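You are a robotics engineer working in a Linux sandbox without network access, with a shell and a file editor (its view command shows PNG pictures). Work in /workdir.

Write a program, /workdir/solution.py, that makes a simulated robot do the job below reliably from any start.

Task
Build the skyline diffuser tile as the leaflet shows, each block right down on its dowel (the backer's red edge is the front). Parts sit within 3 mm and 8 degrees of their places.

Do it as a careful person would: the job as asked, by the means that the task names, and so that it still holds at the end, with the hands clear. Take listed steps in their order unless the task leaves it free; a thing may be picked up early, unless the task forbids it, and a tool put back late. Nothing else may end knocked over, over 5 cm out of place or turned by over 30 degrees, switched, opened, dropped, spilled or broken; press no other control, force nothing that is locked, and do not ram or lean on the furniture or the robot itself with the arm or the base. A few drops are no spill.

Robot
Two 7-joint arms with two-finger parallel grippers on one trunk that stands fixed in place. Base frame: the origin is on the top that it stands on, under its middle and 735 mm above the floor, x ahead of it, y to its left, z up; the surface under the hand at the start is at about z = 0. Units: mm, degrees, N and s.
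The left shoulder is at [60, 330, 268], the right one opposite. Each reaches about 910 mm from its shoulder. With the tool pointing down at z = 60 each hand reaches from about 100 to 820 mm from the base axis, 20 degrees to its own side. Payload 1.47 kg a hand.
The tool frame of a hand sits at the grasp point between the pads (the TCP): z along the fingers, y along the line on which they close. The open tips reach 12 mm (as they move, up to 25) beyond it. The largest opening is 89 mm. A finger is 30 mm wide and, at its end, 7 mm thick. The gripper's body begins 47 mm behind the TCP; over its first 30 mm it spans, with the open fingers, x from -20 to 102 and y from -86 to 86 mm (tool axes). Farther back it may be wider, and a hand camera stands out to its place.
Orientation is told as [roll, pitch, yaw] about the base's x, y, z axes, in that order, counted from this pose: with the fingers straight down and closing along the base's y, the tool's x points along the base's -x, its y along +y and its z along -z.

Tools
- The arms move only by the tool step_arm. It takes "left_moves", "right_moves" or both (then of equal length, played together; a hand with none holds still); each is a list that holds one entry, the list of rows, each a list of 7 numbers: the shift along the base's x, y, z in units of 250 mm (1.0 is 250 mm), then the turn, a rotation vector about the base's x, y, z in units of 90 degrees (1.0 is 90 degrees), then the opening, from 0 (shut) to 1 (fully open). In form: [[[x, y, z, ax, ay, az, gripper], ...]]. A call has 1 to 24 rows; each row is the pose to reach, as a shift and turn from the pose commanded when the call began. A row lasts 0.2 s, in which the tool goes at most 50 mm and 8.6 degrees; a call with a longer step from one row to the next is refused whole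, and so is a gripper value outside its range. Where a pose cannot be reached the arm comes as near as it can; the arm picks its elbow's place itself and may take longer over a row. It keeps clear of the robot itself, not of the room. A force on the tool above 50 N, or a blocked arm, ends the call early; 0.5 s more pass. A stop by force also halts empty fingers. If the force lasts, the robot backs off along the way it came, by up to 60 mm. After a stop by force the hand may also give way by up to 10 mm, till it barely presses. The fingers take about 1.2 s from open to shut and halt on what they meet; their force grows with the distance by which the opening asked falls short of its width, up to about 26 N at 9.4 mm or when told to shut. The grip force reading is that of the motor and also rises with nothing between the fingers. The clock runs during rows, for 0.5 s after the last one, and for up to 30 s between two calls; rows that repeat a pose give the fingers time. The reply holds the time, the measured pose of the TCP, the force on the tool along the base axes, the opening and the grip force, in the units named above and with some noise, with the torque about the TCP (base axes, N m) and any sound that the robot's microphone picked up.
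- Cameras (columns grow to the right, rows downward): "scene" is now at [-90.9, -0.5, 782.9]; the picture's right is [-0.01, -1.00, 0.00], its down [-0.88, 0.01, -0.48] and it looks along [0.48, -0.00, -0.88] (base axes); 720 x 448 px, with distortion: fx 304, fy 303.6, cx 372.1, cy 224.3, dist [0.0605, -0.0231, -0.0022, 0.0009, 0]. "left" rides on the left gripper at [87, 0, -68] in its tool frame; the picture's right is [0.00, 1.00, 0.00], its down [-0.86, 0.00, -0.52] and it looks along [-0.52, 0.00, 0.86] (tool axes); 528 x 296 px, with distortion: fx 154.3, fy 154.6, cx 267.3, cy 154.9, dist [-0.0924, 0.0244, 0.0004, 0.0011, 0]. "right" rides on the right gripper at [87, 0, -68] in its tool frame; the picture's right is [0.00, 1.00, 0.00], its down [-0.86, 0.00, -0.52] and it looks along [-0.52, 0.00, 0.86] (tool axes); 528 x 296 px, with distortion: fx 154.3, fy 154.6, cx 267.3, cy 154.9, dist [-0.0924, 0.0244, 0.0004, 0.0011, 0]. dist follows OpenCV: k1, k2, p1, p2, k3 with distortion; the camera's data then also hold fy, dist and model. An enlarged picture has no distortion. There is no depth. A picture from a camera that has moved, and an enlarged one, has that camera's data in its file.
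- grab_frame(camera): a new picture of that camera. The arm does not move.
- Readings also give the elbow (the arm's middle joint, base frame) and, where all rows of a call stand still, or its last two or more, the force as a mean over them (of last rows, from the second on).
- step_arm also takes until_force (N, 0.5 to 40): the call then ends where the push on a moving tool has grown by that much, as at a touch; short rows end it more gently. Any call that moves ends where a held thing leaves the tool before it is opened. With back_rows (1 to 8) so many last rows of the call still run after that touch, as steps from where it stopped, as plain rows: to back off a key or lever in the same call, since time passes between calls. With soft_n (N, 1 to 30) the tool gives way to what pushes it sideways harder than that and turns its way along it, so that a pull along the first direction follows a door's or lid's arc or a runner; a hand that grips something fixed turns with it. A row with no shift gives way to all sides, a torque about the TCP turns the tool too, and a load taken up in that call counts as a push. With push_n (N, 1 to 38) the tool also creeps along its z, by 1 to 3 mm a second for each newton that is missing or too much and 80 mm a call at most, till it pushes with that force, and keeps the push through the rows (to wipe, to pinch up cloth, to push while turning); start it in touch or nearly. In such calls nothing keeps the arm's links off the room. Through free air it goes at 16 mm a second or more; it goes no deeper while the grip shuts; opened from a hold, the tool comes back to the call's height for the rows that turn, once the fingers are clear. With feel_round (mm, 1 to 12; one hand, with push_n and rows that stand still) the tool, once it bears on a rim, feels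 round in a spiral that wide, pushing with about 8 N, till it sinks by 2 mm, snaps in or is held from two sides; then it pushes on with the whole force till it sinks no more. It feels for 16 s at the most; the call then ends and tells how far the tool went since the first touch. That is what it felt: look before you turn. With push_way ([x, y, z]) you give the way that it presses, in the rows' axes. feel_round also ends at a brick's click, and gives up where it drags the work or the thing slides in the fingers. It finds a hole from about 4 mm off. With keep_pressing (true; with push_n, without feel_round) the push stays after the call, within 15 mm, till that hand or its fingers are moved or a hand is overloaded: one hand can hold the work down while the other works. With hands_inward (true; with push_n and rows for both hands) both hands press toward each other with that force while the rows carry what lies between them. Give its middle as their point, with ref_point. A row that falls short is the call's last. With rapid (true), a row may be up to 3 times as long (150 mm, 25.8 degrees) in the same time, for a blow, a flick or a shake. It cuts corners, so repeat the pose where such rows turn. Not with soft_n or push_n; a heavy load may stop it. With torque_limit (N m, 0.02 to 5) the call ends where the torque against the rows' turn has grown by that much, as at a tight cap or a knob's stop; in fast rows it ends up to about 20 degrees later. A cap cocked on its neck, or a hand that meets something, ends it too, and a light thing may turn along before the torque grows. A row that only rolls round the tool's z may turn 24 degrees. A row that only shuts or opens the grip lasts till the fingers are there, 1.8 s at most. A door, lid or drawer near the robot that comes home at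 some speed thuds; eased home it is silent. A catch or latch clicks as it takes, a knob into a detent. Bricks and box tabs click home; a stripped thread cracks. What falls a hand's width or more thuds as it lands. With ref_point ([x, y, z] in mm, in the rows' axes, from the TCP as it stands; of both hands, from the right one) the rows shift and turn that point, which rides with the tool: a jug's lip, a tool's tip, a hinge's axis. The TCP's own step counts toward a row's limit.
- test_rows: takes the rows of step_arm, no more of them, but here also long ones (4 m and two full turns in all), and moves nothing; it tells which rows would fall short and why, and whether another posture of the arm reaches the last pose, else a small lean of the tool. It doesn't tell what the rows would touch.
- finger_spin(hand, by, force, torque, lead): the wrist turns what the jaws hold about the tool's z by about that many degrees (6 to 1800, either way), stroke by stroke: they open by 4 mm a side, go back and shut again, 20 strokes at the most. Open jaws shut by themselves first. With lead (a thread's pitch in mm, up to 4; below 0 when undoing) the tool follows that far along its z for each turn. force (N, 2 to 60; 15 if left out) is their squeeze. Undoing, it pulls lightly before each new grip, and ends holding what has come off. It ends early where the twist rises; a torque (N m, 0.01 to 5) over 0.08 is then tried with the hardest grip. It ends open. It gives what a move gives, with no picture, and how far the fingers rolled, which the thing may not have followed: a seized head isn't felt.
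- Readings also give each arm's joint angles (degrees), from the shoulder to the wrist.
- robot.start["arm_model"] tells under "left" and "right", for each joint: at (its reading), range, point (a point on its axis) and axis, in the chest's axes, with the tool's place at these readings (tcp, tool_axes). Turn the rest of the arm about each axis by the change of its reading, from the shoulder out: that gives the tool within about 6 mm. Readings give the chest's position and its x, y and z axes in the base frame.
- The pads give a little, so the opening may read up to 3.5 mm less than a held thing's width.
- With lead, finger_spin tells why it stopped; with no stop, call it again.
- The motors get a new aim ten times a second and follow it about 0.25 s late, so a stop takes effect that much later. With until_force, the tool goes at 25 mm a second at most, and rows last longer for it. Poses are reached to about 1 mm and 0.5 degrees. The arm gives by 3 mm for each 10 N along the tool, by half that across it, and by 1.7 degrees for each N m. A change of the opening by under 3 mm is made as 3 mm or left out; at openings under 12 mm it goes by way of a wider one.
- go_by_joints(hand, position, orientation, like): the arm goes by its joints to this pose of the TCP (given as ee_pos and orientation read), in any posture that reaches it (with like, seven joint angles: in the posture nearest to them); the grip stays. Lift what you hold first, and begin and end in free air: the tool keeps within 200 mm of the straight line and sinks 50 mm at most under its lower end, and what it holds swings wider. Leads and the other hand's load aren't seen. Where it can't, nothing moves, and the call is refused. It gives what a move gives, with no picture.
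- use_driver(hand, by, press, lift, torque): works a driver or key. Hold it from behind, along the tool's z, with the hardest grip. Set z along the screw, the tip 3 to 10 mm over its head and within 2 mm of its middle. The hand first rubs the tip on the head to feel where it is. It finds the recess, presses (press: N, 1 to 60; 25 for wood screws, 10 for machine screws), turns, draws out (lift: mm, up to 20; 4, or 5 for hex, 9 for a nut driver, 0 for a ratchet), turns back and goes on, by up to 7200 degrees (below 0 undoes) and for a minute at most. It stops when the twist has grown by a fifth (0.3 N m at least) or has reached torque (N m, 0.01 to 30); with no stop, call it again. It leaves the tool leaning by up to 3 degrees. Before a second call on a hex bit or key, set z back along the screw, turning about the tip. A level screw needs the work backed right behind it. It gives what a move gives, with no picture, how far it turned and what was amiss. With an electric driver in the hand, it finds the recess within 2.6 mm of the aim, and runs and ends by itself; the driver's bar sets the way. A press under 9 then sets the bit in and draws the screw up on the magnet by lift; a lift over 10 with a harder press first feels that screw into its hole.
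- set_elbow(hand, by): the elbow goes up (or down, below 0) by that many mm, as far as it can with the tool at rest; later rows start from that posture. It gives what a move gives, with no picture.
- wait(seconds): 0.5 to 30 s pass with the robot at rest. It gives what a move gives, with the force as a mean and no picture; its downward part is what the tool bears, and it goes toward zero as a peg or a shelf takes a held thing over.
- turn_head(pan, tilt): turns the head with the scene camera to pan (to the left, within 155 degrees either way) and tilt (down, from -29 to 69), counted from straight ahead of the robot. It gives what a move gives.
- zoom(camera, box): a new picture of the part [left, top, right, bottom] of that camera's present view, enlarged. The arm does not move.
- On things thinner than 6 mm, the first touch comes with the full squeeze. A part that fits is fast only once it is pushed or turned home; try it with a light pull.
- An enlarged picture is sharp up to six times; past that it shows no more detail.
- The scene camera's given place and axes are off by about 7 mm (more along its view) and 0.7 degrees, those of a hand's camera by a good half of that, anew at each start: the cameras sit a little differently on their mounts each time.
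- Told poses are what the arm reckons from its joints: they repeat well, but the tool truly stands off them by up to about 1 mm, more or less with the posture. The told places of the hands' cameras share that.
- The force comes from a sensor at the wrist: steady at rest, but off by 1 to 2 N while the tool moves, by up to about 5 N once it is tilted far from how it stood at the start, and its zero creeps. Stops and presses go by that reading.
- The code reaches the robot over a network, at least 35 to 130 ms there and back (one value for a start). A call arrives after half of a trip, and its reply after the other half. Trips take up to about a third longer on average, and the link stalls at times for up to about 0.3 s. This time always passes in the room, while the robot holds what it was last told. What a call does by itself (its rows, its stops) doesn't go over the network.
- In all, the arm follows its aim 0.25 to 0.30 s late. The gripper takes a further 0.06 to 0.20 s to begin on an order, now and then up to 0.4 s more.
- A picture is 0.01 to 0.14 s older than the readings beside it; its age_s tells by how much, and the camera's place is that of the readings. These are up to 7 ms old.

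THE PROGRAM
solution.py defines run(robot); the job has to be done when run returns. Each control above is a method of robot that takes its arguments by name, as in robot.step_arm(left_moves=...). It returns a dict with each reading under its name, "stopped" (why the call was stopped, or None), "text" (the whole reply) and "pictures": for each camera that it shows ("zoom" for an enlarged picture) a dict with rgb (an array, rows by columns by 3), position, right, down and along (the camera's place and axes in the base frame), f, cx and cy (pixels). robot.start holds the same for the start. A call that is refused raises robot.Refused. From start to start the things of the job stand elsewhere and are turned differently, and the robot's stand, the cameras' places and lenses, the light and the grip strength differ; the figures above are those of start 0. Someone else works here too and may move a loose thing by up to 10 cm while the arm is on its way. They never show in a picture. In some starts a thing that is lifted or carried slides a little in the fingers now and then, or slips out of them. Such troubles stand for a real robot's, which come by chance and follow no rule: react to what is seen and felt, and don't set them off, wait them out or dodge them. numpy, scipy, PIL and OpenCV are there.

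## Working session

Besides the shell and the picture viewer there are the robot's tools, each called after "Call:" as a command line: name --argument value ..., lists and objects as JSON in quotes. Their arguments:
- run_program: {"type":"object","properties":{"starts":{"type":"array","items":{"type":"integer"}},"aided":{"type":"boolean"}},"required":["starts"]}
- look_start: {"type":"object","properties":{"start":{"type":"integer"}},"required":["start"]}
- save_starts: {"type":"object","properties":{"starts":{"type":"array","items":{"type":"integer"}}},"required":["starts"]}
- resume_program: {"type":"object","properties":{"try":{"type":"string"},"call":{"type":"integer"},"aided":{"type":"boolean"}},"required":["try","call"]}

Start 0 reads:
time: 0.0
left_ee_pos: [352.0, 171.8, 331.8]
left_orientation: [-0.1, -0.1, -0.1]
left_wrist_force: [0.0, 0.0, 0.0]
left_torque: [0.0, 0.0, 0.0]
left_gripper_width: 88.8
left_gripper_force: 0.1
left_joint angles: [50.3, -30.2, -16.5, 126.7, -8.3, 82.5, -143.0]
left_elbow: [5.0, 419.0, 547.2]
right_ee_pos: [441.4, -140.8, 272.5]
right_orientation: [0.0, 0.0, -0.1]
right_wrist_force: [0.0, 0.0, 0.0]
right_torque: [0.0, 0.0, 0.0]
right_gripper_width: 88.8
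right_gripper_force: 0.1
right_joint angles: [66.2, -12.5, -36.6, 120.0, -7.8, 70.2, -146.9]
right_elbow: [80.0, -363.0, 563.0]
chest position: [-0.1, -0.0, 268.2]
chest axes: [[1.0, -0.0004, 0.0], [0.0004, 1.0, 0.0], [0.0, 0.0, 1.0]]
head pan, tilt: [-0.4, 61.2]
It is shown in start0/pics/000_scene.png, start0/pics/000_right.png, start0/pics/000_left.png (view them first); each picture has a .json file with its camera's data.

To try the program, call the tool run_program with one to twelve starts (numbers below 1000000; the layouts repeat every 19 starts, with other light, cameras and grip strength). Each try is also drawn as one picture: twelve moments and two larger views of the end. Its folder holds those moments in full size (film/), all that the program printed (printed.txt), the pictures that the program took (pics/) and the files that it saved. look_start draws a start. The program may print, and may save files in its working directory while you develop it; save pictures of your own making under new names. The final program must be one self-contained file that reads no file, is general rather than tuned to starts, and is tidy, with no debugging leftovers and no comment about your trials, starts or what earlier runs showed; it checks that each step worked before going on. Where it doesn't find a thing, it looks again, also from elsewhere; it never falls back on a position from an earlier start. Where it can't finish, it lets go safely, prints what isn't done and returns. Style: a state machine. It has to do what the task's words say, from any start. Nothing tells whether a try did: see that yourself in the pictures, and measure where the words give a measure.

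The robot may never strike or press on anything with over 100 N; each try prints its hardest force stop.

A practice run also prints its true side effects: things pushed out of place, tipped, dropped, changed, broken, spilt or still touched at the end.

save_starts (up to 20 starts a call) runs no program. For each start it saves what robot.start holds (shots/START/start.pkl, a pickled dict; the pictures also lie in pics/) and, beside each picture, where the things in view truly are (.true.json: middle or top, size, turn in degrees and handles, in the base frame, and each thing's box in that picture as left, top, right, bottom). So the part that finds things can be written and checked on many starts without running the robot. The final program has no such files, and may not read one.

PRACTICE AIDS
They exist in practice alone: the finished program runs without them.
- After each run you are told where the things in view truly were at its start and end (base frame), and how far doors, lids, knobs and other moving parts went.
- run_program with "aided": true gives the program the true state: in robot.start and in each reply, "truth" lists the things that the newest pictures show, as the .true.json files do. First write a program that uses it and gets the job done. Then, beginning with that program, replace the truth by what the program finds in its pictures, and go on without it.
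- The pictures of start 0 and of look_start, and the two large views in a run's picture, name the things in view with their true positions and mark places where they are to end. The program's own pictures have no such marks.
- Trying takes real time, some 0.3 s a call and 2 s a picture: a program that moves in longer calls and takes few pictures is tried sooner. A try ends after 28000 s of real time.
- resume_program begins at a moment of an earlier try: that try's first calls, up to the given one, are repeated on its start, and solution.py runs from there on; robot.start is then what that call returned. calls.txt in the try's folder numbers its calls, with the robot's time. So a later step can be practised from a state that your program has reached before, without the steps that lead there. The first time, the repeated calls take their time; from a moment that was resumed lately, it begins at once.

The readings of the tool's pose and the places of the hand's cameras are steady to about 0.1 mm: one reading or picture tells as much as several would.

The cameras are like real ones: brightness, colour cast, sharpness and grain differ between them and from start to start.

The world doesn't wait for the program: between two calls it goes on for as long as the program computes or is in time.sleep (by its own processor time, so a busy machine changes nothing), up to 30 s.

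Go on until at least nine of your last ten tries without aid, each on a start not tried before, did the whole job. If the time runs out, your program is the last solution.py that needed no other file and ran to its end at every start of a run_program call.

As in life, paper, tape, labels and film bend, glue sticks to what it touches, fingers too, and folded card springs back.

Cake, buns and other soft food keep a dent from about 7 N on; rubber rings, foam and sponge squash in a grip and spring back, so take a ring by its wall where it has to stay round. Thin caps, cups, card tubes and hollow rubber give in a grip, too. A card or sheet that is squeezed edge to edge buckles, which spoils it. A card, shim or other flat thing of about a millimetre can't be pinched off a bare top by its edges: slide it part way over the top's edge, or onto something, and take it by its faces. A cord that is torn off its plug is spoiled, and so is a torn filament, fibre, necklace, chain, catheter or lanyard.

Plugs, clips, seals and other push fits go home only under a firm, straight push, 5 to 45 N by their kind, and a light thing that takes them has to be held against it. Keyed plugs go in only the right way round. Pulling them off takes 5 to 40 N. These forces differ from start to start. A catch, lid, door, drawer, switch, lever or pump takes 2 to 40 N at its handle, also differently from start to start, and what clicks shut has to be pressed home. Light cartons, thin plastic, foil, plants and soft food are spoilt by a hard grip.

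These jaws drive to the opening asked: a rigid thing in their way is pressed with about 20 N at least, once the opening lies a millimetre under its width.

```bash
cd /workdir; ls -laR . | head -50; cat start0/pics/*.json
```

```text
.:
total 16
drwxr-xr-x  4 agent agent 4096 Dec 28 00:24 .
drwxr-xr-x 22 root  root  4096 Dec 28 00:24 ..
drwxr-xr-x  2 agent agent 4096 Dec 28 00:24 pics
drwxr-xr-x  3 agent agent 4096 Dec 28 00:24 start0

./pics:
total 8
drwxr-xr-x 2 agent agent 4096 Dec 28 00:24 .
drwxr-xr-x 4 agent agent 4096 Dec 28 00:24 ..

./start0:
total 12
drwxr-xr-x 3 agent agent 4096 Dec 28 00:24 .
drwxr-xr-x 4 agent agent 4096 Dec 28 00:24 ..
drwxr-xr-x 2 agent agent 4096 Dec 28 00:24 pics

./start0/pics:
total 972
drwxr-xr-x 2 agent agent   4096 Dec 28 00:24 .
drwxr-xr-x 3 agent agent   4096 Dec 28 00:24 ..
-rw-r--r-- 1 agent agent    270 Jan  1  1970 000_left.json
-rw-r--r-- 1 agent agent 214110 Jan  1  1970 000_left.png
-rw-r--r-- 1 agent agent    272 Jan  1  1970 000_right.json
-rw-r--r-- 1 agent agent 243646 Jan  1  1970 000_right.png
-rw-r--r-- 1 agent agent    271 Jan  1  1970 000_scene.json
-rw-r--r-- 1 agent agent 509882 Jan  1  1970 000_scene.png
{"position": [265.6, 171.8, 399.8], "right": [0.0011, 1.0, -0.0024], "down": [0.8558, 0.0003, 0.5172], "along": [0.5172, -0.0026, -0.8558], "f": 154.3, "cx": 267.3, "cy": 154.9, "fy": 154.6, "dist": [-0.0924, 0.0244, 0.0004, 0.0011, 0], "model": "radial", "age_s": 0.04}{"position": [354.2, -140.5, 340.9], "right": [0.0015, 1.0, -0.0008], "down": [0.8569, -0.0009, 0.5154], "along": [0.5154, -0.0015, -0.857], "f": 154.3, "cx": 267.3, "cy": 154.9, "fy": 154.6, "dist": [-0.0924, 0.0244, 0.0004, 0.0011, 0], "model": "radial", "age_s": 0.043}{"position": [-90.9, -0.5, 782.9], "right": [-0.0077, -1.0, 0.0], "down": [-0.8766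, 0.0068, -0.4812], "along": [0.4811, -0.0037, -0.8766], "f": 304.0, "cx": 372.1, "cy": 224.3, "fy": 303.6, "dist": [0.0605, -0.0231, -0.0022, 0.0009, 0], "model": "radial", "age_s": 0.033}
```

View /workdir/start0/pics/000_scene.png

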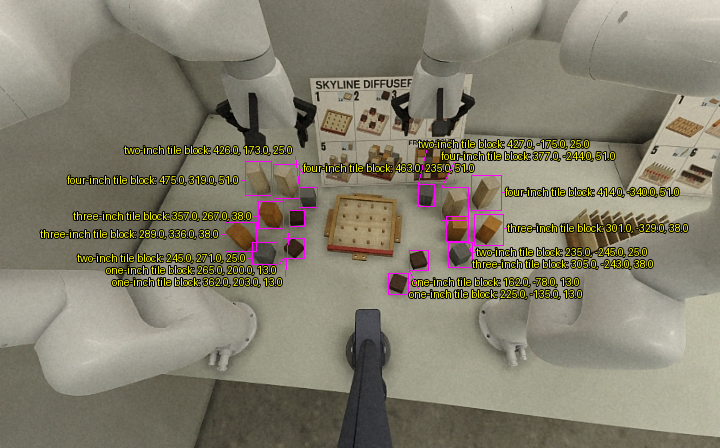

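View /workdir/start0/pics/000_right.png

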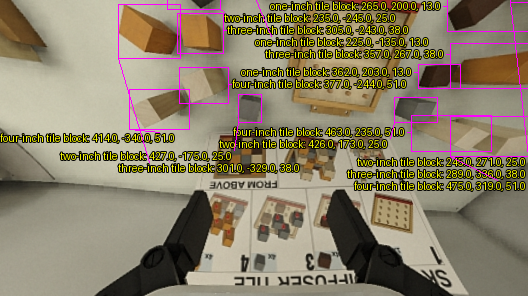

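View /workdir/start0/pics/000_left.png

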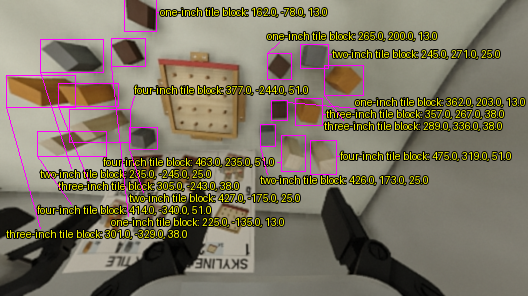

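Call:
save_starts --starts '[0,1,2,3,4,5,6,7,8,9,10,11,12,13,14,15,16,17,18]'

```text
shots/0: start.pkl, pics/000_scene.true.json, pics/000_right.true.json, pics/000_left.true.json
shots/1: start.pkl, pics/000_scene.true.json, pics/000_right.true.json, pics/000_left.true.json
shots/2: start.pkl, pics/000_scene.true.json, pics/000_right.true.json, pics/000_left.true.json
shots/3: start.pkl, pics/000_scene.true.json, pics/000_right.true.json, pics/000_left.true.json
shots/4: start.pkl, pics/000_scene.true.json, pics/000_right.true.json, pics/000_left.true.json
shots/5: start.pkl, pics/000_scene.true.json, pics/000_right.true.json, pics/000_left.true.json
shots/6: start.pkl, pics/000_scene.true.json, pics/000_right.true.json, pics/000_left.true.json
shots/7: start.pkl, pics/000_scene.true.json, pics/000_right.true.json, pics/000_left.true.json
shots/8: start.pkl, pics/000_scene.true.json, pics/000_right.true.json, pics/000_left.true.json
shots/9: start.pkl, pics/000_scene.true.json, pics/000_right.true.json, pics/000_left.true.json
shots/10: start.pkl, pics/000_scene.true.json, pics/000_right.true.json, pics/000_left.true.json
shots/11: start.pkl, pics/000_scene.true.json, pics/000_right.true.json, pics/000_left.true.json
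shots/12: start.pkl, pics/000_scene.true.json, pics/000_right.true.json, pics/000_left.true.json
shots/13: start.pkl, pics/000_scene.true.json, pics/000_right.true.json, pics/000_left.true.json
shots/14: start.pkl, pics/000_scene.true.json, pics/000_right.true.json, pics/000_left.true.json
shots/15: start.pkl, pics/000_scene.true.json, pics/000_right.true.json, pics/000_left.true.json
shots/16: start.pkl, pics/000_scene.true.json, pics/000_right.true.json, pics/000_left.true.json
shots/17: start.pkl, pics/000_scene.true.json, pics/000_right.true.json, pics/000_left.true.json
shots/18: start.pkl, pics/000_scene.true.json, pics/000_right.true.json, pics/000_left.true.json
```

```bash
cd /workdir; ls -R shots | head -40; nproc; free -g; python3 -c "import cv2, scipy, numpy, sys; print(cv2.__version__, scipy.__version__, numpy.__version__, sys.version)"; pip list 2>/dev/null | head -50
```

```text
shots:
0
1
10
11
12
13
14
15
16
17
18
2
3
4
5
6
7
8
9

shots/0:
pics
start.pkl

shots/0/pics:
000_left.json
000_left.png
000_left.true.json
000_right.json
000_right.png
000_right.true.json
000_scene.json
000_scene.png
000_scene.true.json

shots/1:
pics
start.pkl

2
               total        used        free      shared  buff/cache   available
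Mem:               3           0           3           0           0           3
Swap:              0           0           0
4.12.0 1.16.1 2.3.5 3.13.15 (main, Aug  5 2026, 12:25:43) [GCC 15.3.0]
```

```bash
cd /workdir; cat shots/0/pics/000_scene.true.json; echo; python3 -c "
import pickle
s=pickle.load(open('shots/0/start.pkl','rb'))
for k,v in s.items():
    if k=='pictures':
        for kk,vv in v.items(): print(kk,{a:(b if a!='rgb' else b.shape) for a,b in vv.items()})
    else: print(k,repr(v))
"
```

```text
{"time_s": 0.0, "things": [{"name": "three-inch tile block", "centre": [357.0, 267.0, 38.0], "size": [38.0, 38.0, 76.0], "yaw": -100.0, "tilt": 0, "foot_top_z": [0.0, 76.0], "box": [258, 201, 283, 228]}, {"name": "one-inch tile block", "centre": [265.0, 200.0, 13.0], "size": [38.0, 38.0, 25.0], "yaw": -128.0, "tilt": 0, "foot_top_z": [0.0, 25.0], "box": [283, 238, 304, 258]}, {"name": "four-inch tile block", "centre": [463.0, 235.0, 51.0], "size": [38.0, 38.0, 102.0], "yaw": -110.0, "tilt": 0, "foot_top_z": [0.0, 102.0], "box": [273, 164, 299, 198]}, {"name": "two-inch tile block", "centre": [245.0, 271.0, 25.0], "size": [38.0, 38.0, 51.0], "yaw": -97.0, "tilt": 0, "foot_top_z": [0.0, 51.0], "box": [252, 242, 277, 264]}, {"name": "four-inch tile block", "centre": [377.0, -244.0, 51.0], "size": [38.0, 38.0, 102.0], "yaw": -75.0, "tilt": 0, "foot_top_z": [0.0, 102.0], "box": [441, 187, 468, 220]}, {"name": "two-inch tile block", "centre": [235.0, -245.0, 25.0], "size": [38.0, 38.0, 51.0], "yaw": -67.0, "tilt": 0, "foot_top_z": [0.0, 51.0], "box": [448, 242, 472, 267]}, {"name": "three-inch tile block", "centre": [305.0, -243.0, 38.0], "size": [38.0, 38.0, 76.0], "yaw": -93.0, "tilt": 0, "foot_top_z": [0.0, 76.0], "box": [446, 216, 468, 241]}, {"name": "one-inch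 tile block", "centre": [162.0, -78.0, 13.0], "size": [38.0, 38.0, 25.0], "yaw": -114.0, "tilt": 0, "foot_top_z": [0.0, 25.0], "box": [388, 273, 408, 294]}, {"name": "one-inch tile block", "centre": [362.0, 203.0, 13.0], "size": [38.0, 38.0, 25.0], "yaw": -86.0, "tilt": 0, "foot_top_z": [0.0, 25.0], "box": [289, 210, 304, 226]}, {"name": "three-inch tile block", "centre": [289.0, 336.0, 38.0], "size": [38.0, 38.0, 76.0], "yaw": -125.0, "tilt": 0, "foot_top_z": [0.0, 76.0], "box": [225, 222, 256, 251]}, {"name": "two-inch tile block", "centre": [426.0, 173.0, 25.0], "size": [38.0, 38.0, 51.0], "yaw": -88.0, "tilt": 0, "foot_top_z": [0.0, 51.0], "box": [299, 187, 317, 207]}, {"name": "four-inch tile block", "centre": [475.0, 319.0, 51.0], "size": [38.0, 38.0, 102.0], "yaw": -76.0, "tilt": 0, "foot_top_z": [0.0, 102.0], "box": [245, 161, 271, 195]}, {"name": "two-inch tile block", "centre": [427.0, -175.0, 25.0], "size": [38.0, 38.0, 51.0], "yaw": -103.0, "tilt": 0, "foot_top_z": [0.0, 51.0], "box": [418, 184, 434, 206]}, {"name": "four-inch tile block", "centre": [414.0, -340.0, 51.0], "size": [38.0, 38.0, 102.0], "yaw": 19.0, "tilt": 0, "foot_top_z": [0.0, 102.0], "box": [471, 175, 501, 210]}, {"name": "one-inch tile block", "centre": [225.0, -135.0, 13.0], "size": [38.0, 38.0, 25.0], "yaw": -75.0, "tilt": 0, "foot_top_z": [0.0, 25.0], "box": [409, 250, 428, 270]}, {"name": "three-inch tile block", "centre": [301.0, -329.0, 38.0], "size": [38.0, 38.0, 76.0], "yaw": -130.0, "tilt": 0, "foot_top_z": [0.0, 76.0], "box": [474, 214, 503, 245]}]}
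stopped None
text 'time: 0.0\nleft_ee_pos: [352.0, 171.8, 331.8]\nleft_orientation: [-0.1, -0.1, -0.1]\nleft_wrist_force: [0.0, 0.0, 0.0]\nleft_torque: [0.0, 0.0, 0.0]\nleft_gripper_width: 88.8\nleft_gripper_force: 0.1\nleft_joint angles: [50.3, -30.2, -16.5, 126.7, -8.3, 82.5, -143.0]\nleft_elbow: [5.0, 419.0, 547.2]\nright_ee_pos: [441.4, -140.8, 272.5]\nright_orientation: [0.0, 0.0, -0.1]\nright_wrist_force: [0.0, 0.0, 0.0]\nright_torque: [0.0, 0.0, 0.0]\nright_gripper_width: 88.8\nright_gripper_force: 0.1\nright_joint angles: [66.2, -12.5, -36.6, 120.0, -7.8, 70.2, -146.9]\nright_elbow: [80.0, -363.0, 563.0]\nchest position: [-0.1, -0.0, 268.2]\nchest axes: [[1.0, -0.0004, 0.0], [0.0004, 1.0, 0.0], [0.0, 0.0, 1.0]]\nhead pan, tilt: [-0.4, 61.2]'
time 0.0
left_ee_pos [352.0, 171.8, 331.8]
left_orientation [-0.1, -0.1, -0.1]
left_wrist_force [0.0, 0.0, 0.0]
left_torque [0.0, 0.0, 0.0]
left_gripper_width 88.8
left_gripper_force 0.1
left_joint angles [50.3, -30.2, -16.5, 126.7, -8.3, 82.5, -143.0]
left_elbow [5.0, 419.0, 547.2]
right_ee_pos [441.4, -140.8, 272.5]
right_orientation [0.0, 0.0, -0.1]
right_wrist_force [0.0, 0.0, 0.0]
right_torque [0.0, 0.0, 0.0]
right_gripper_width 88.8
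right_gripper_force 0.1
right_joint angles [66.2, -12.5, -36.6, 120.0, -7.8, 70.2, -146.9]
right_elbow [80.0, -363.0, 563.0]
chest position [-0.1, -0.0, 268.2]
chest axes [[1.0, -0.0004, 0.0], [0.0004, 1.0, 0.0], [0.0, 0.0, 1.0]]
head pan, tilt [-0.4, 61.2]
scene {'position': array([-9.090e+01, -5.000e-01,  7.829e+02]), 'right': array([-0.0077, -1.    ,  0.    ]), 'down': array([-0.8766,  0.0068, -0.4812]), 'along': array([ 0.4811, -0.0037, -0.8766]), 'f': 304.0, 'cx': 372.1, 'cy': 224.3, 'fy': 303.6, 'dist': array([ 0.0605, -0.0231, -0.0022,  0.0009,  0.    ]), 'model': 'radial', 'age_s': 0.033, 'rgb': (448, 720, 3)}
right {'position': array([ 354.2, -140.5,  340.9]), 'right': array([ 1.5e-03,  1.0e+00, -8.0e-04]), 'down': array([ 0.8569, -0.0009,  0.5154]), 'along': array([ 0.5154, -0.0015, -0.857 ]), 'f': 154.3, 'cx': 267.3, 'cy': 154.9, 'fy': 154.6, 'dist': array([-0.0924,  0.0244,  0.0004,  0.0011,  0.    ]), 'model': 'radial', 'age_s': 0.043, 'rgb': (296, 528, 3)}
left {'position': array([265.6, 171.8, 399.8]), 'right': array([ 0.0011,  1.    , -0.0024]), 'down': array([8.558e-01, 3.000e-04, 5.172e-01]), 'along': array([ 0.5172, -0.0026, -0.8558]), 'f': 154.3, 'cx': 267.3, 'cy': 154.9, 'fy': 154.6, 'dist': array([-0.0924,  0.0244,  0.0004,  0.0011,  0.    ]), 'model': 'radial', 'age_s': 0.04, 'rgb': (296, 528, 3)}
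arm_model {'left': {'at': [50.32, -30.2, -16.52, 126.66, -8.29, 82.45, -143.04], 'range': [[-175.0, 175.0], [-116.0, 118.0], [-175.0, 175.0], [-3.0, 181.0], [-175.0, 175.0], [-95.0, 178.0], [-175.0, 175.0]], 'point': [[60.0, 330.0, 0.0], [60.0, 330.0, 0.0], [-34.1, 443.4, 253.3], [5.2, 419.5, 278.6], [290.9, 217.9, 310.4], [290.9, 217.9, 310.4], [351.8, 172.0, 213.6]], 'axis': [[0.0, 0.0, -1.0], [0.7696, 0.6385, 0.0], [0.3212, -0.3871, -0.8643], [0.581, 0.8012, -0.143], [-0.7917, 0.5971, 0.1292], [0.6022, 0.7984, 0.0], [-0.0017, 0.0013, 1.0]], 'slides': [False, False, False, False, False, False, False], 'tcp': [352.0, 171.8, 63.8], 'tool_axes': [[-1.0, 0.001, -0.0017], [0.0011, 1.0, -0.0013], [0.0017, -0.0013, -1.0]]}, 'right': {'at': [66.25, -12.46, -36.59, 120.04, -7.82, 70.19, -146.93], 'range': [[-175.0, 175.0], [-116.0, 118.0], [-175.0, 175.0], [-3.0, 181.0], [-175.0, 175.0], [-95.0, 178.0], [-175.0, 175.0]], 'point': [[60.0, -330.0, 0.0], [60.0, -330.0, 0.0], [34.5, -387.9, 286.1], [79.8, -362.8, 295.2], [377.6, -182.1, 251.4], [377.6, -182.1, 251.4], [441.4, -140.7, 154.4]], 'axis': [[0.0, 0.0, 1.0], [-0.9153, 0.4027, 0.0], [-0.0869, -0.1975, 0.9765], [-0.5005, 0.8561, 0.1286], [0.7892, 0.5122, -0.3388], [-0.5443, 0.8389, 0.0006], [-0.0002, 0.0005, -1.0]], 'slides': [False, False, False, False, False, False, False], 'tcp': [441.3, -140.6, 4.6], 'tool_axes': [[-1.0, 0.0017, 0.0002], [0.0017, 1.0, 0.0005], [-0.0002, 0.0005, -1.0]]}}
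```

```bash
cd /workdir; python3 -c "
import cv2, numpy as np
for n,rg in enumerate([range(0,6),range(6,12),range(12,19)]):
    ims=[cv2.imread(f'shots/{i}/pics/000_scene.png') for i in rg]
    for im,i in zip(ims,rg): cv2.putText(im,str(i),(5,30),0,1,(0,0,255),2)
    if len(ims)%2: ims.append(ims[0]*0)
    cv2.imwrite(f'/tmp/m{n}.png',np.vstack([np.hstack(ims[i:i+2]) for i in range(0,len(ims),2)]))
"
```

```text
(no output)
```

View /tmp/m0.png

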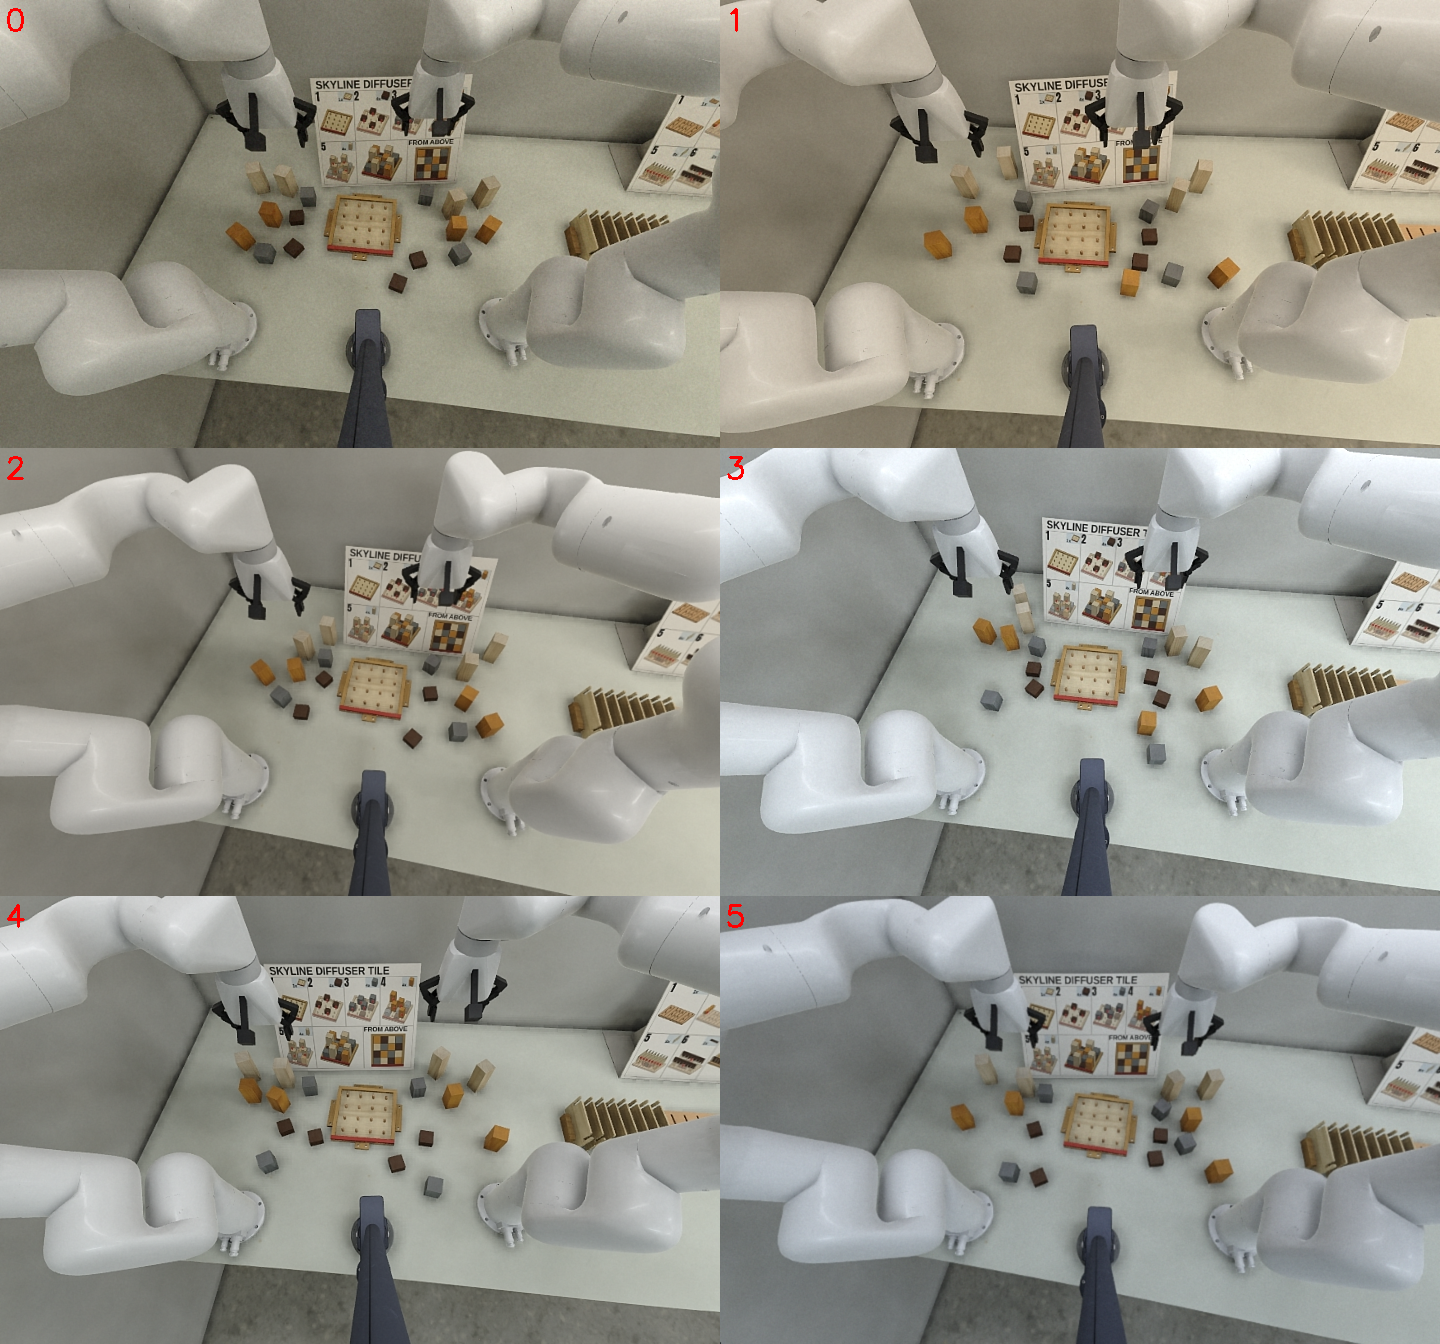

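View /tmp/m1.png

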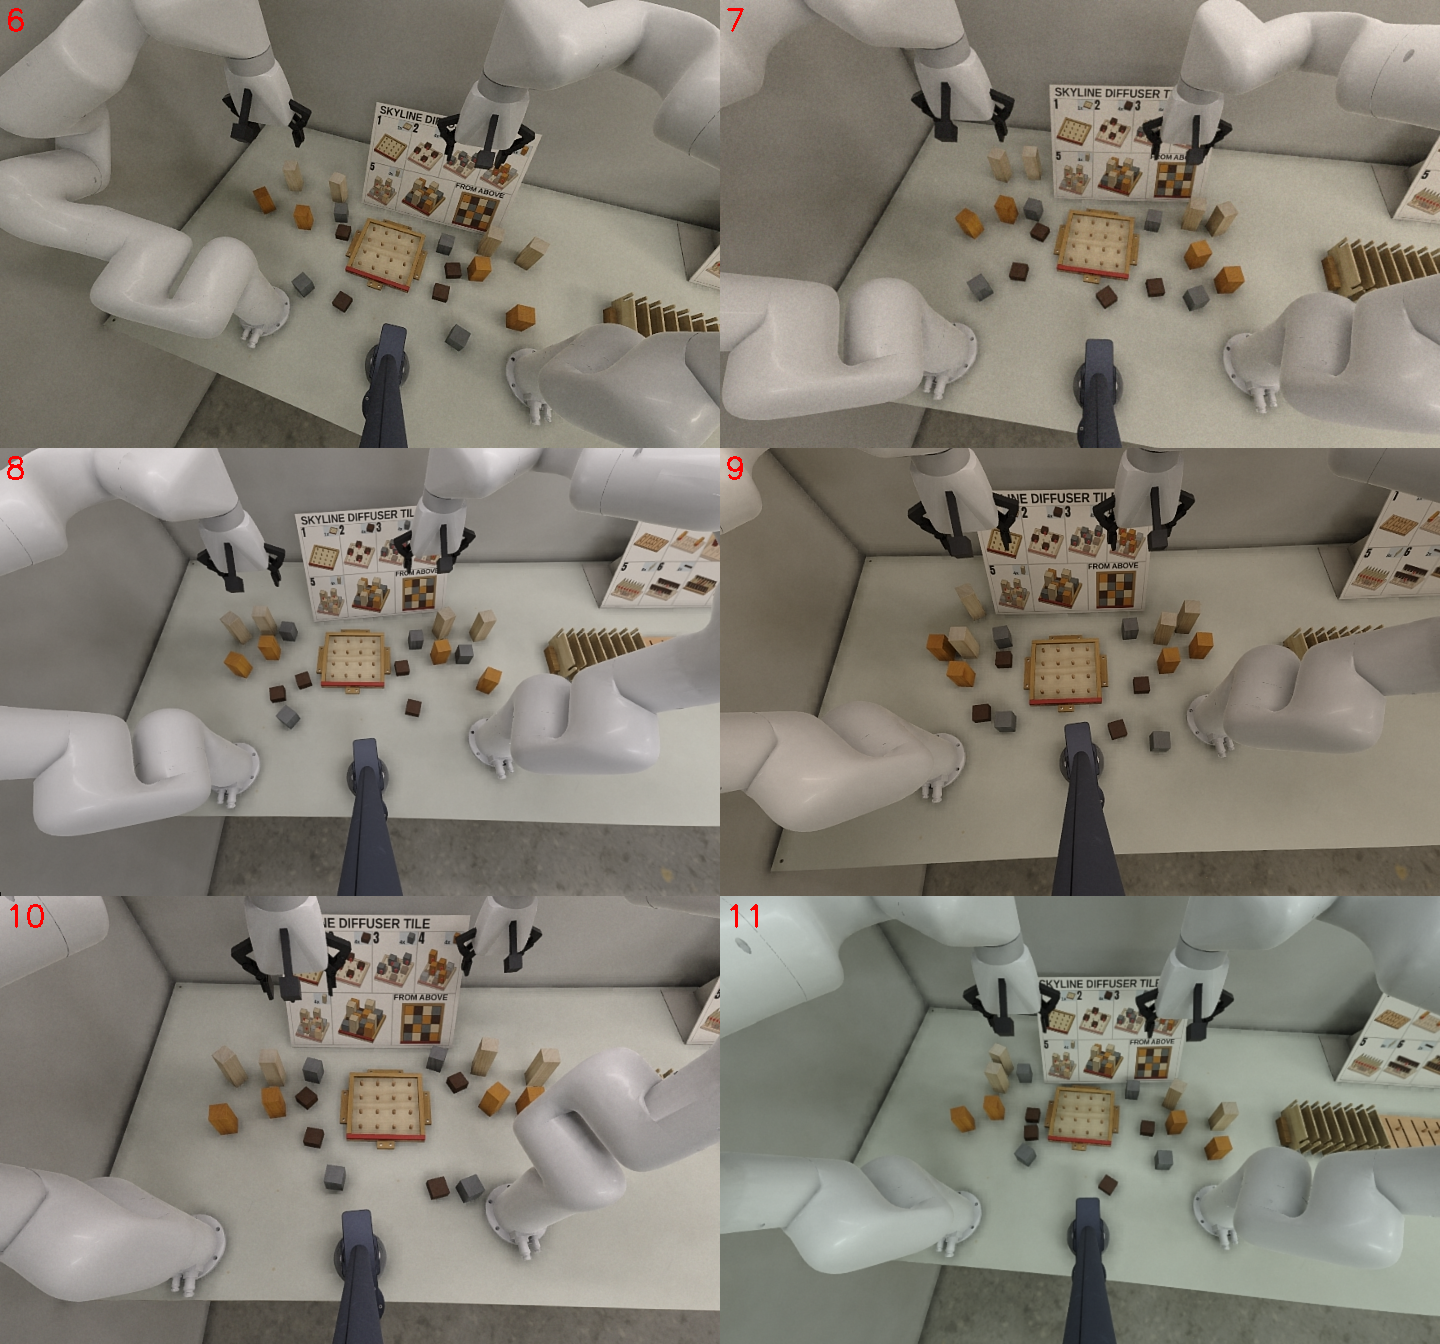

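View /tmp/m2.png

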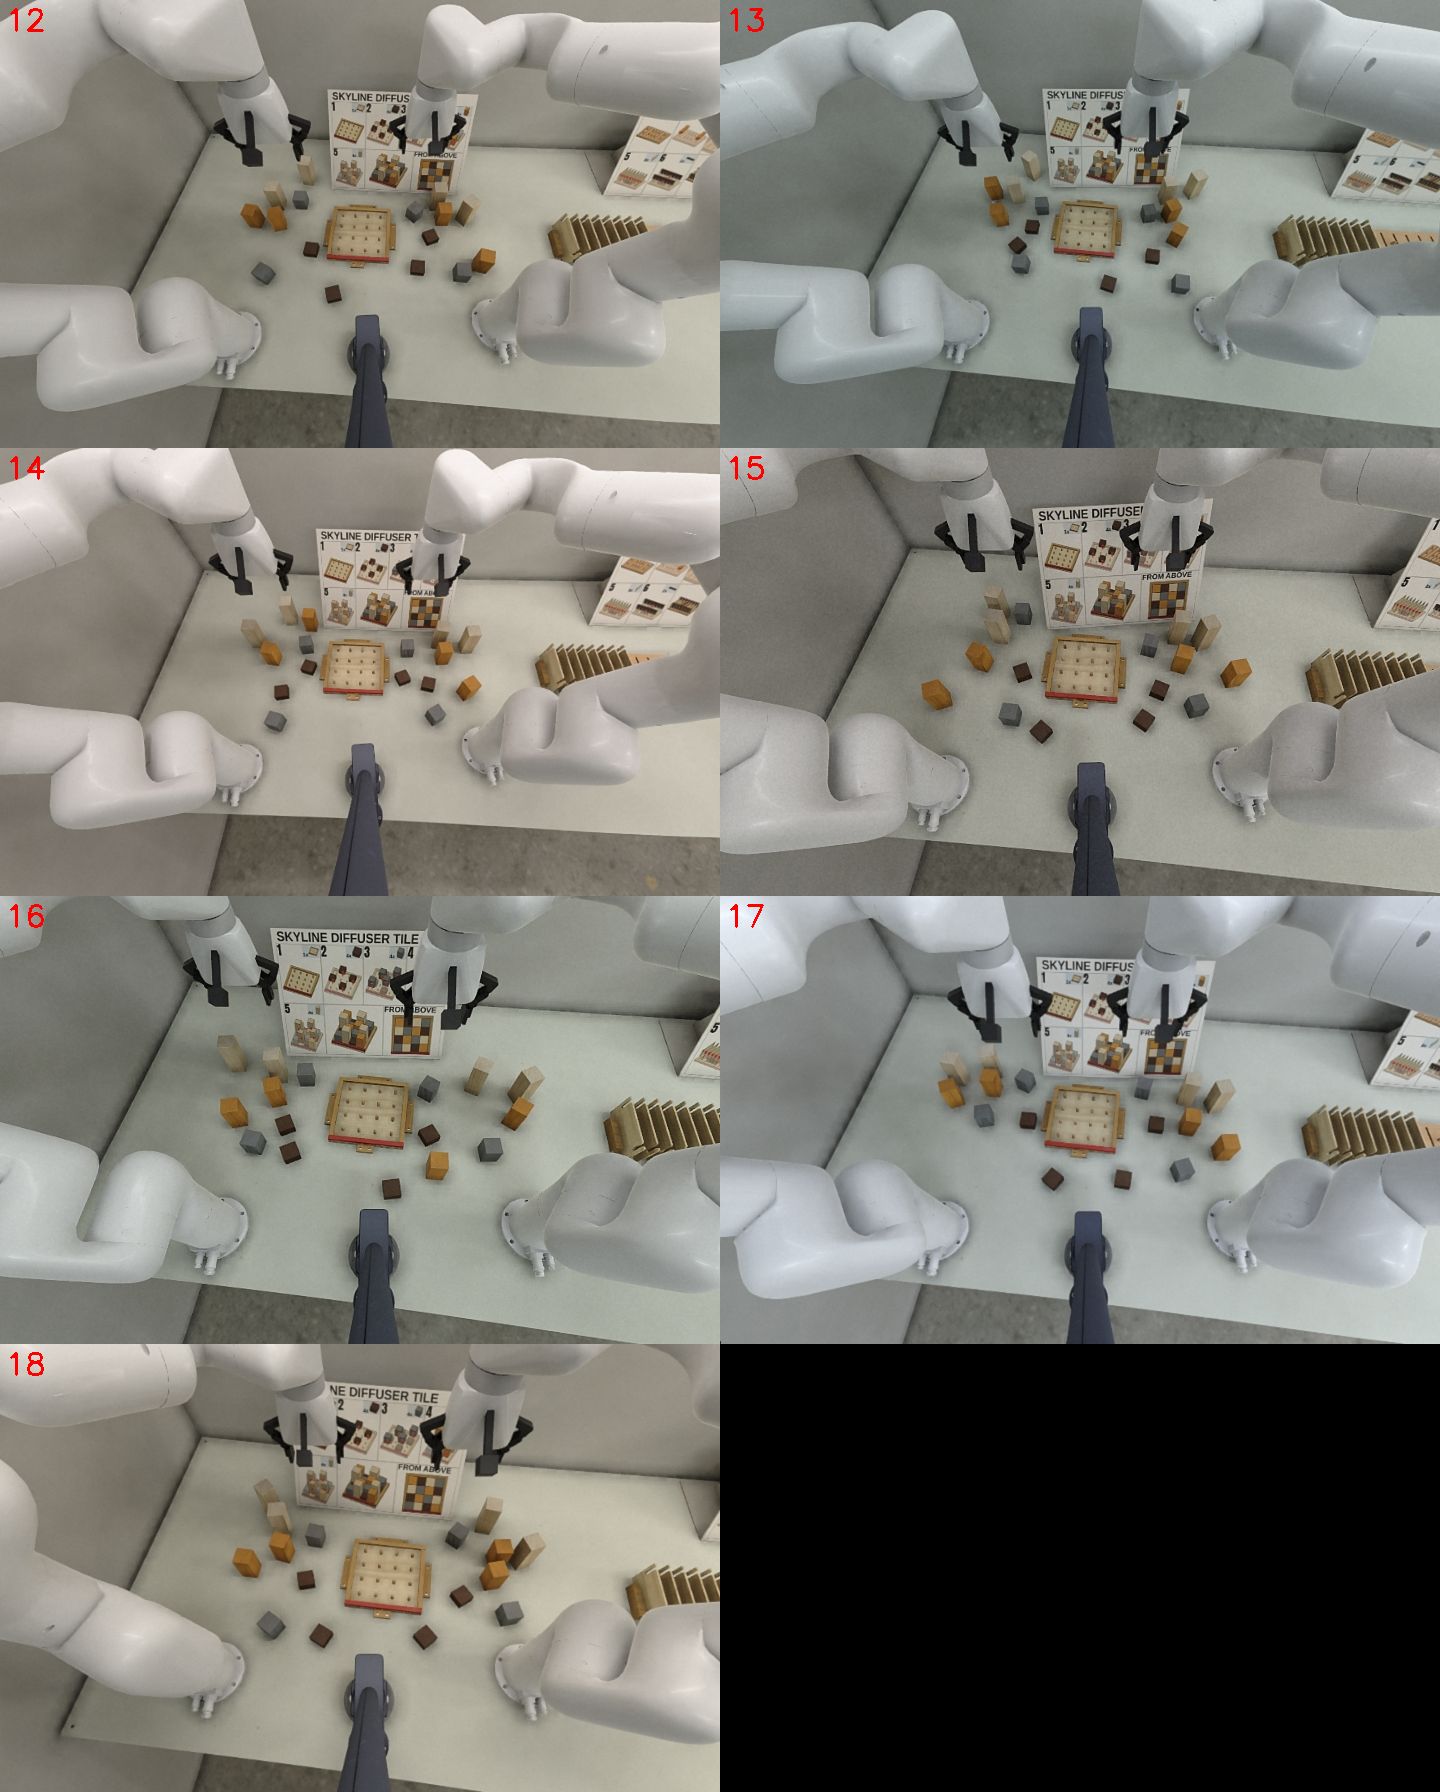

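```bash
cd /workdir; cat > solution.py <<'EOF'
import numpy as np, pickle
def proj(c,P):
    d=np.array(P,float)-c['position']
    x=d@c['right']/(d@c['along']); y=d@c['down']/(d@c['along'])
    return c['cx']+c['f']*x, c['cy']+c['f']*y
def run(robot):
    s=robot.start
    L=np.array(s['left_ee_pos']);R=np.array(s['right_ee_pos'])
    dl=np.array([380,330,330])-L; dr=np.array([380,-330,330])-R
    n=8
    r=robot.step_arm(left_moves=[[list(dl*(i+1)/n/250)+[0,0,0,1] for i in range(n)]],right_moves=[[list(dr*(i+1)/n/250)+[0,0,0,1] for i in range(n)]])
    print(r['text']); print(r.keys(), r['pictures'].keys())
    c=s['pictures']['scene']
    u,v=proj(c,[570,-30,100])
    z=robot.zoom(camera='scene',box=[int(u-110),int(v-70),int(u+110),int(v+70)])
    print(z['text']); print({k:(v if k!='rgb' else v.shape) for k,v in z['pictures']['zoom'].items()})
    u,v=proj(c,[330,10,10])
    z=robot.zoom(camera='scene',box=[int(u-60),int(v-60),int(u+60),int(v+60)])
    print(z['text']); print({k:(v if k!='rgb' else v.shape) for k,v in z['pictures']['zoom'].items()})
    z=robot.zoom(camera='scene',box=[int(u-170),int(v-90),int(u-20),int(v+70)])
    print(z['text']); print({k:(v if k!='rgb' else v.shape) for k,v in z['pictures']['zoom'].items()})
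    d=np.array([400,0,200])-np.array([380,-330,330])
    n=10
    r=robot.step_arm(right_moves=[[list(d*(i+1)/n/250)+[0,0,0,1] for i in range(n)]])
    print(r['text'])
    z=robot.zoom(camera='right',box=[190,0,350,140])
    print(z['text']); print({k:(v if k!='rgb' else v.shape) for k,v in z['pictures']['zoom'].items()})
    z=robot.zoom(camera='right',box=[170,120,370,296])
EOF
```

```text
(no output)
```

Call:
run_program --starts '[0,4]' --aided true

```text
start 0: the program ran to its end; ended at 6 s after 7 calls; force stops 0; side effects: none; picture: runs/002_start0/film.png
truly, at the start (base frame, mm): three-inch tile block middle [357.0, 267.0, 38.0], turned -100.0 degrees; one-inch tile block middle [265.0, 200.0, 13.0], turned -128.0 degrees; four-inch tile block middle [463.0, 235.0, 51.0], turned -110.0 degrees; two-inch tile block middle [245.0, 271.0, 25.0], turned -97.0 degrees; four-inch tile block middle [377.0, -244.0, 51.0], turned -75.0 degrees; two-inch tile block middle [235.0, -245.0, 25.0], turned -67.0 degrees; three-inch tile block middle [305.0, -243.0, 38.0], turned -93.0 degrees; one-inch tile block middle [162.0, -78.0, 13.0], turned -114.0 degrees; one-inch tile block middle [362.0, 203.0, 13.0], turned -86.0 degrees; three-inch tile block middle [289.0, 336.0, 38.0], turned -125.0 degrees; two-inch tile block middle [426.0, 173.0, 25.0], turned -88.0 degrees; four-inch tile block middle [475.0, 319.0, 51.0], turned -76.0 degrees; two-inch tile block middle [427.0, -175.0, 25.0], turned -103.0 degrees; four-inch tile block middle [414.0, -340.0, 51.0], turned 19.0 degrees; one-inch tile block middle [225.0, -135.0, 13.0], turned -75.0 degrees; three-inch tile block middle [301.0, -329.0, 38.0], turned -130.0 degrees
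truly, at the end (base frame, mm): three-inch tile block middle [357.0, 267.0, 38.0], turned -100.0 degrees; one-inch tile block middle [265.0, 200.0, 13.0], turned -128.0 degrees; four-inch tile block middle [463.0, 235.0, 51.0], turned -110.0 degrees; two-inch tile block middle [245.0, 271.0, 25.0], turned -97.0 degrees; four-inch tile block middle [377.0, -244.0, 51.0], turned -75.0 degrees; two-inch tile block middle [235.0, -245.0, 25.0], turned -67.0 degrees; three-inch tile block middle [305.0, -243.0, 38.0], turned -93.0 degrees; one-inch tile block middle [162.0, -78.0, 13.0], turned -114.0 degrees; one-inch tile block middle [362.0, 203.0, 13.0], turned -86.0 degrees; three-inch tile block middle [289.0, 336.0, 38.0], turned -125.0 degrees; two-inch tile block middle [426.0, 173.0, 25.0], turned -88.0 degrees; four-inch tile block middle [475.0, 319.0, 51.0], turned -76.0 degrees; two-inch tile block middle [427.0, -175.0, 25.0], turned -103.0 degrees; four-inch tile block middle [414.0, -340.0, 51.0], turned 19.0 degrees; one-inch tile block middle [225.0, -135.0, 13.0], turned -75.0 degrees; three-inch tile block middle [301.0, -329.0, 38.0], turned -130.0 degrees
', 'left_wrist_force', 'left_torque', 'left_gripper_width', 'left_gripper_force', 'left_joint angles', 'left_elbow', 'right_ee_pos', 'right_orientation', 'right_wrist_force', 'right_torque', 'right_gripper_width', 'right_gripper_force', 'right_joint angles', 'right_elbow', "left joints allow a turn about the tool's z of", "right joints allow a turn about the tool's z of", 'chest position', 'chest axes', 'head pan, tilt', 'truth', 'pictures']) dict_keys([])
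3.26 times; it has an f, cx and cy of its own
{'position': array([-9.090e+01, -5.000e-01,  7.829e+02]), 'right': array([-0.0073, -1.    ,  0.    ]), 'down': array([-0.8766,  0.0064, -0.4812]), 'along': array([ 0.4811, -0.0035, -0.8766]), 'f': 992.4, 'cx': 335.1, 'cy': 492.7, 'age_s': 0.031, 'rgb': (450, 720, 3)}
3.75 times; it has an f, cx and cy of its own
{'position': array([-9.090e+01, -5.000e-01,  7.829e+02]), 'right': array([-0.0073, -1.    ,  0.    ]), 'down': array([-0.8766,  0.0064, -0.4812]), 'along': array([ 0.4811, -0.0035, -0.8766]), 'f': 1141.1, 'cx': 378.9, 'cy': 222.0, 'age_s': 0.041, 'rgb': (450, 720, 3)}
2.82 times; it has an f, cx and cy of its own
{'position': array([-9.090e+01, -5.000e-01,  7.829e+02]), 'right': array([-0.0073, -1.    ,  0.    ]), 'down': array([-0.8766,  0.0064, -0.4812]), 'along': array([ 0.4811, -0.0035, -0.8766]), 'f': 858.3, 'cx': 638.5, 'cy': 250.5, 'age_s': 0.027, 'rgb': (450, 720, 3)}
time: 5.4
left_ee_pos: [380.2, 330.5, 330.0]
left_orientation: [0.0, -0.1, -0.1]
left_wrist_force: [0.1, 0.2, -0.1]
left_torque: [-0.04, 0.01, -0.01]
left_gripper_width: 88.8
left_gripper_force: 0.2
left_joint angles: [42.7, -37.8, -30.3, 128.1, -18.1, 85.8, -160.9]
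left_elbow: [-28.0, 447.1, 527.1]
right_ee_pos: [400.3, 1.1, 200.0]
right_orientation: [-0.2, 0.1, -0.1]
right_wrist_force: [0.1, 0.1, -0.2]
right_torque: [-0.04, 0.03, -0.01]
right_gripper_width: 88.8
right_gripper_force: 0.1
right_joint angles: [69.2, 3.0, -25.3, 118.5, 1.4, 59.0, -136.7]
right_elbow: [103.1, -279.2, 558.0]
right joints allow a turn about the tool's z of: [310.0, -30.0]
chest position: [-0.1, -0.0, 268.2]
chest axes: [[1.0, 0.0, 0.0], [0.0, 1.0, 0.0], [0.0, 0.0, 1.0]]
head pan, tilt: [-0.4, 61.2]
1.92 times; it has an f, cx and cy of its own
{'position': array([313.2,   1.5, 268.5]), 'right': array([ 0.0022,  1.    , -0.0022]), 'down': array([ 8.571e-01, -8.000e-04,  5.152e-01]), 'along': array([ 0.5152, -0.0029, -0.8571]), 'f': 296.3, 'cx': 259.0, 'cy': 324.8, 'age_s': 0.019, 'rgb': (296, 528, 3)}

start 4: the program ran to its end; ended at 6 s after 7 calls; force stops 0; side effects: none; picture: runs/002_start4/film.png
truly, at the start (base frame, mm): three-inch tile block middle [380.0, 262.0, 38.0], turned -118.0 degrees; one-inch tile block middle [302.0, 240.0, 13.0], turned -69.0 degrees; four-inch tile block middle [465.0, 250.0, 51.0], turned -91.0 degrees; two-inch tile block middle [193.0, 273.0, 25.0], turned -66.0 degrees; four-inch tile block middle [488.0, -218.0, 51.0], turned -50.0 degrees; two-inch tile block middle [111.0, -159.0, 25.0], turned -105.0 degrees; three-inch tile block middle [377.0, -247.0, 38.0], turned 98.0 degrees; one-inch tile block middle [182.0, -71.0, 13.0], turned -77.0 degrees; one-inch tile block middle [268.0, 152.0, 13.0], turned -77.0 degrees; three-inch tile block middle [413.0, 346.0, 38.0], turned -178.0 degrees; two-inch tile block middle [435.0, 177.0, 25.0], turned -84.0 degrees; four-inch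 tile block middle [491.0, 361.0, 51.0], turned -71.0 degrees; two-inch tile block middle [419.0, -151.0, 25.0], turned -83.0 degrees; four-inch tile block middle [435.0, -335.0, 51.0], turned -58.0 degrees; one-inch tile block middle [254.0, -160.0, 13.0], turned -100.0 degrees; three-inch tile block middle [236.0, -342.0, 38.0], turned -111.0 degrees
truly, at the end (base frame, mm): three-inch tile block middle [380.0, 262.0, 38.0], turned -118.0 degrees; one-inch tile block middle [302.0, 240.0, 13.0], turned -69.0 degrees; four-inch tile block middle [465.0, 250.0, 51.0], turned -91.0 degrees; two-inch tile block middle [193.0, 273.0, 25.0], turned -66.0 degrees; four-inch tile block middle [488.0, -218.0, 51.0], turned -50.0 degrees; two-inch tile block middle [111.0, -159.0, 25.0], turned -105.0 degrees; three-inch tile block middle [377.0, -247.0, 38.0], turned 98.0 degrees; one-inch tile block middle [182.0, -71.0, 13.0], turned -77.0 degrees; one-inch tile block middle [268.0, 152.0, 13.0], turned -77.0 degrees; three-inch tile block middle [413.0, 346.0, 38.0], turned -178.0 degrees; two-inch tile block middle [435.0, 177.0, 25.0], turned -84.0 degrees; four-inch tile block middle [491.0, 361.0, 51.0], turned -71.0 degrees; two-inch tile block middle [419.0, -151.0, 25.0], turned -83.0 degrees; four-inch tile block middle [435.0, -335.0, 51.0], turned -58.0 degrees; one-inch tile block middle [254.0, -160.0, 13.0], turned -100.0 degrees; three-inch tile block middle [236.0, -342.0, 38.0], turned -111.0 degrees
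'text', 'time', 'left_ee_pos', 'left_orientation', 'left_wrist_force', 'left_torque', 'left_gripper_width', 'left_gripper_force', 'left_joint angles', 'left_elbow', 'right_ee_pos', 'right_orientation', 'right_wrist_force', 'right_torque', 'right_gripper_width', 'right_gripper_force', 'right_joint angles', 'right_elbow', "left joints allow a turn about the tool's z of", "right joints allow a turn about the tool's z of", 'chest position', 'chest axes', 'head pan, tilt', 'truth', 'pictures']) dict_keys([])
3.27 times; it has an f, cx and cy of its own
{'position': array([-92.2,  -2.3, 781.8]), 'right': array([-0.0329, -0.9995,  0.    ]), 'down': array([-0.8844,  0.0291, -0.4659]), 'along': array([ 0.4656, -0.0153, -0.8849]), 'f': 987.3, 'cx': 357.4, 'cy': 512.3, 'age_s': 0.03, 'rgb': (450, 720, 3)}
3.75 times; it has an f, cx and cy of its own
{'position': array([-92.2,  -2.3, 781.8]), 'right': array([-0.0329, -0.9995,  0.    ]), 'down': array([-0.8844,  0.0291, -0.4659]), 'along': array([ 0.4656, -0.0153, -0.8849]), 'f': 1134.0, 'cx': 394.0, 'cy': 244.4, 'age_s': 0.024, 'rgb': (450, 720, 3)}
2.82 times; it has an f, cx and cy of its own
{'position': array([-92.2,  -2.3, 781.8]), 'right': array([-0.0329, -0.9995,  0.    ]), 'down': array([-0.8844,  0.0291, -0.4659]), 'along': array([ 0.4656, -0.0153, -0.8849]), 'f': 852.4, 'cx': 649.3, 'cy': 267.2, 'age_s': 0.017, 'rgb': (450, 720, 3)}
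time: 5.5
left_ee_pos: [379.9, 330.6, 330.1]
left_orientation: [0.0, 0.0, 0.0]
left_wrist_force: [0.3, -0.1, -0.1]
left_torque: [0.02, 0.04, 0.0]
left_gripper_width: 88.9
left_gripper_force: 0.1
left_joint angles: [60.5, -45.9, -40.0, 127.0, -27.5, 91.2, -150.4]
left_elbow: [-1.1, 505.0, 501.0]
right_ee_pos: [399.5, 0.5, 199.7]
right_orientation: [-0.1, 0.0, -0.1]
right_wrist_force: [0.0, -0.6, 0.1]
right_torque: [0.1, 0.01, 0.01]
right_gripper_width: 88.9
right_gripper_force: 0.0
right_joint angles: [72.9, 2.9, -29.1, 118.8, 1.6, 58.8, -136.9]
right_elbow: [101.9, -280.1, 558.1]
right joints allow a turn about the tool's z of: [310.0, -30.0]
chest position: [-0.0, 0.1, 268.0]
chest axes: [[1.0, 0.0001, 0.0], [-0.0001, 1.0, 0.0], [0.0, 0.0, 1.0]]
head pan, tilt: [-1.9, 62.2]
1.92 times; it has an f, cx and cy of its own
{'position': array([313.3,   0.9, 267.3]), 'right': array([ 6.0e-04,  1.0e+00, -1.7e-03]), 'down': array([8.563e-01, 3.000e-04, 5.164e-01]), 'along': array([ 0.5164, -0.0018, -0.8563]), 'f': 296.3, 'cx': 259.0, 'cy': 324.8, 'age_s': 0.035, 'rgb': (296, 528, 3)}
```

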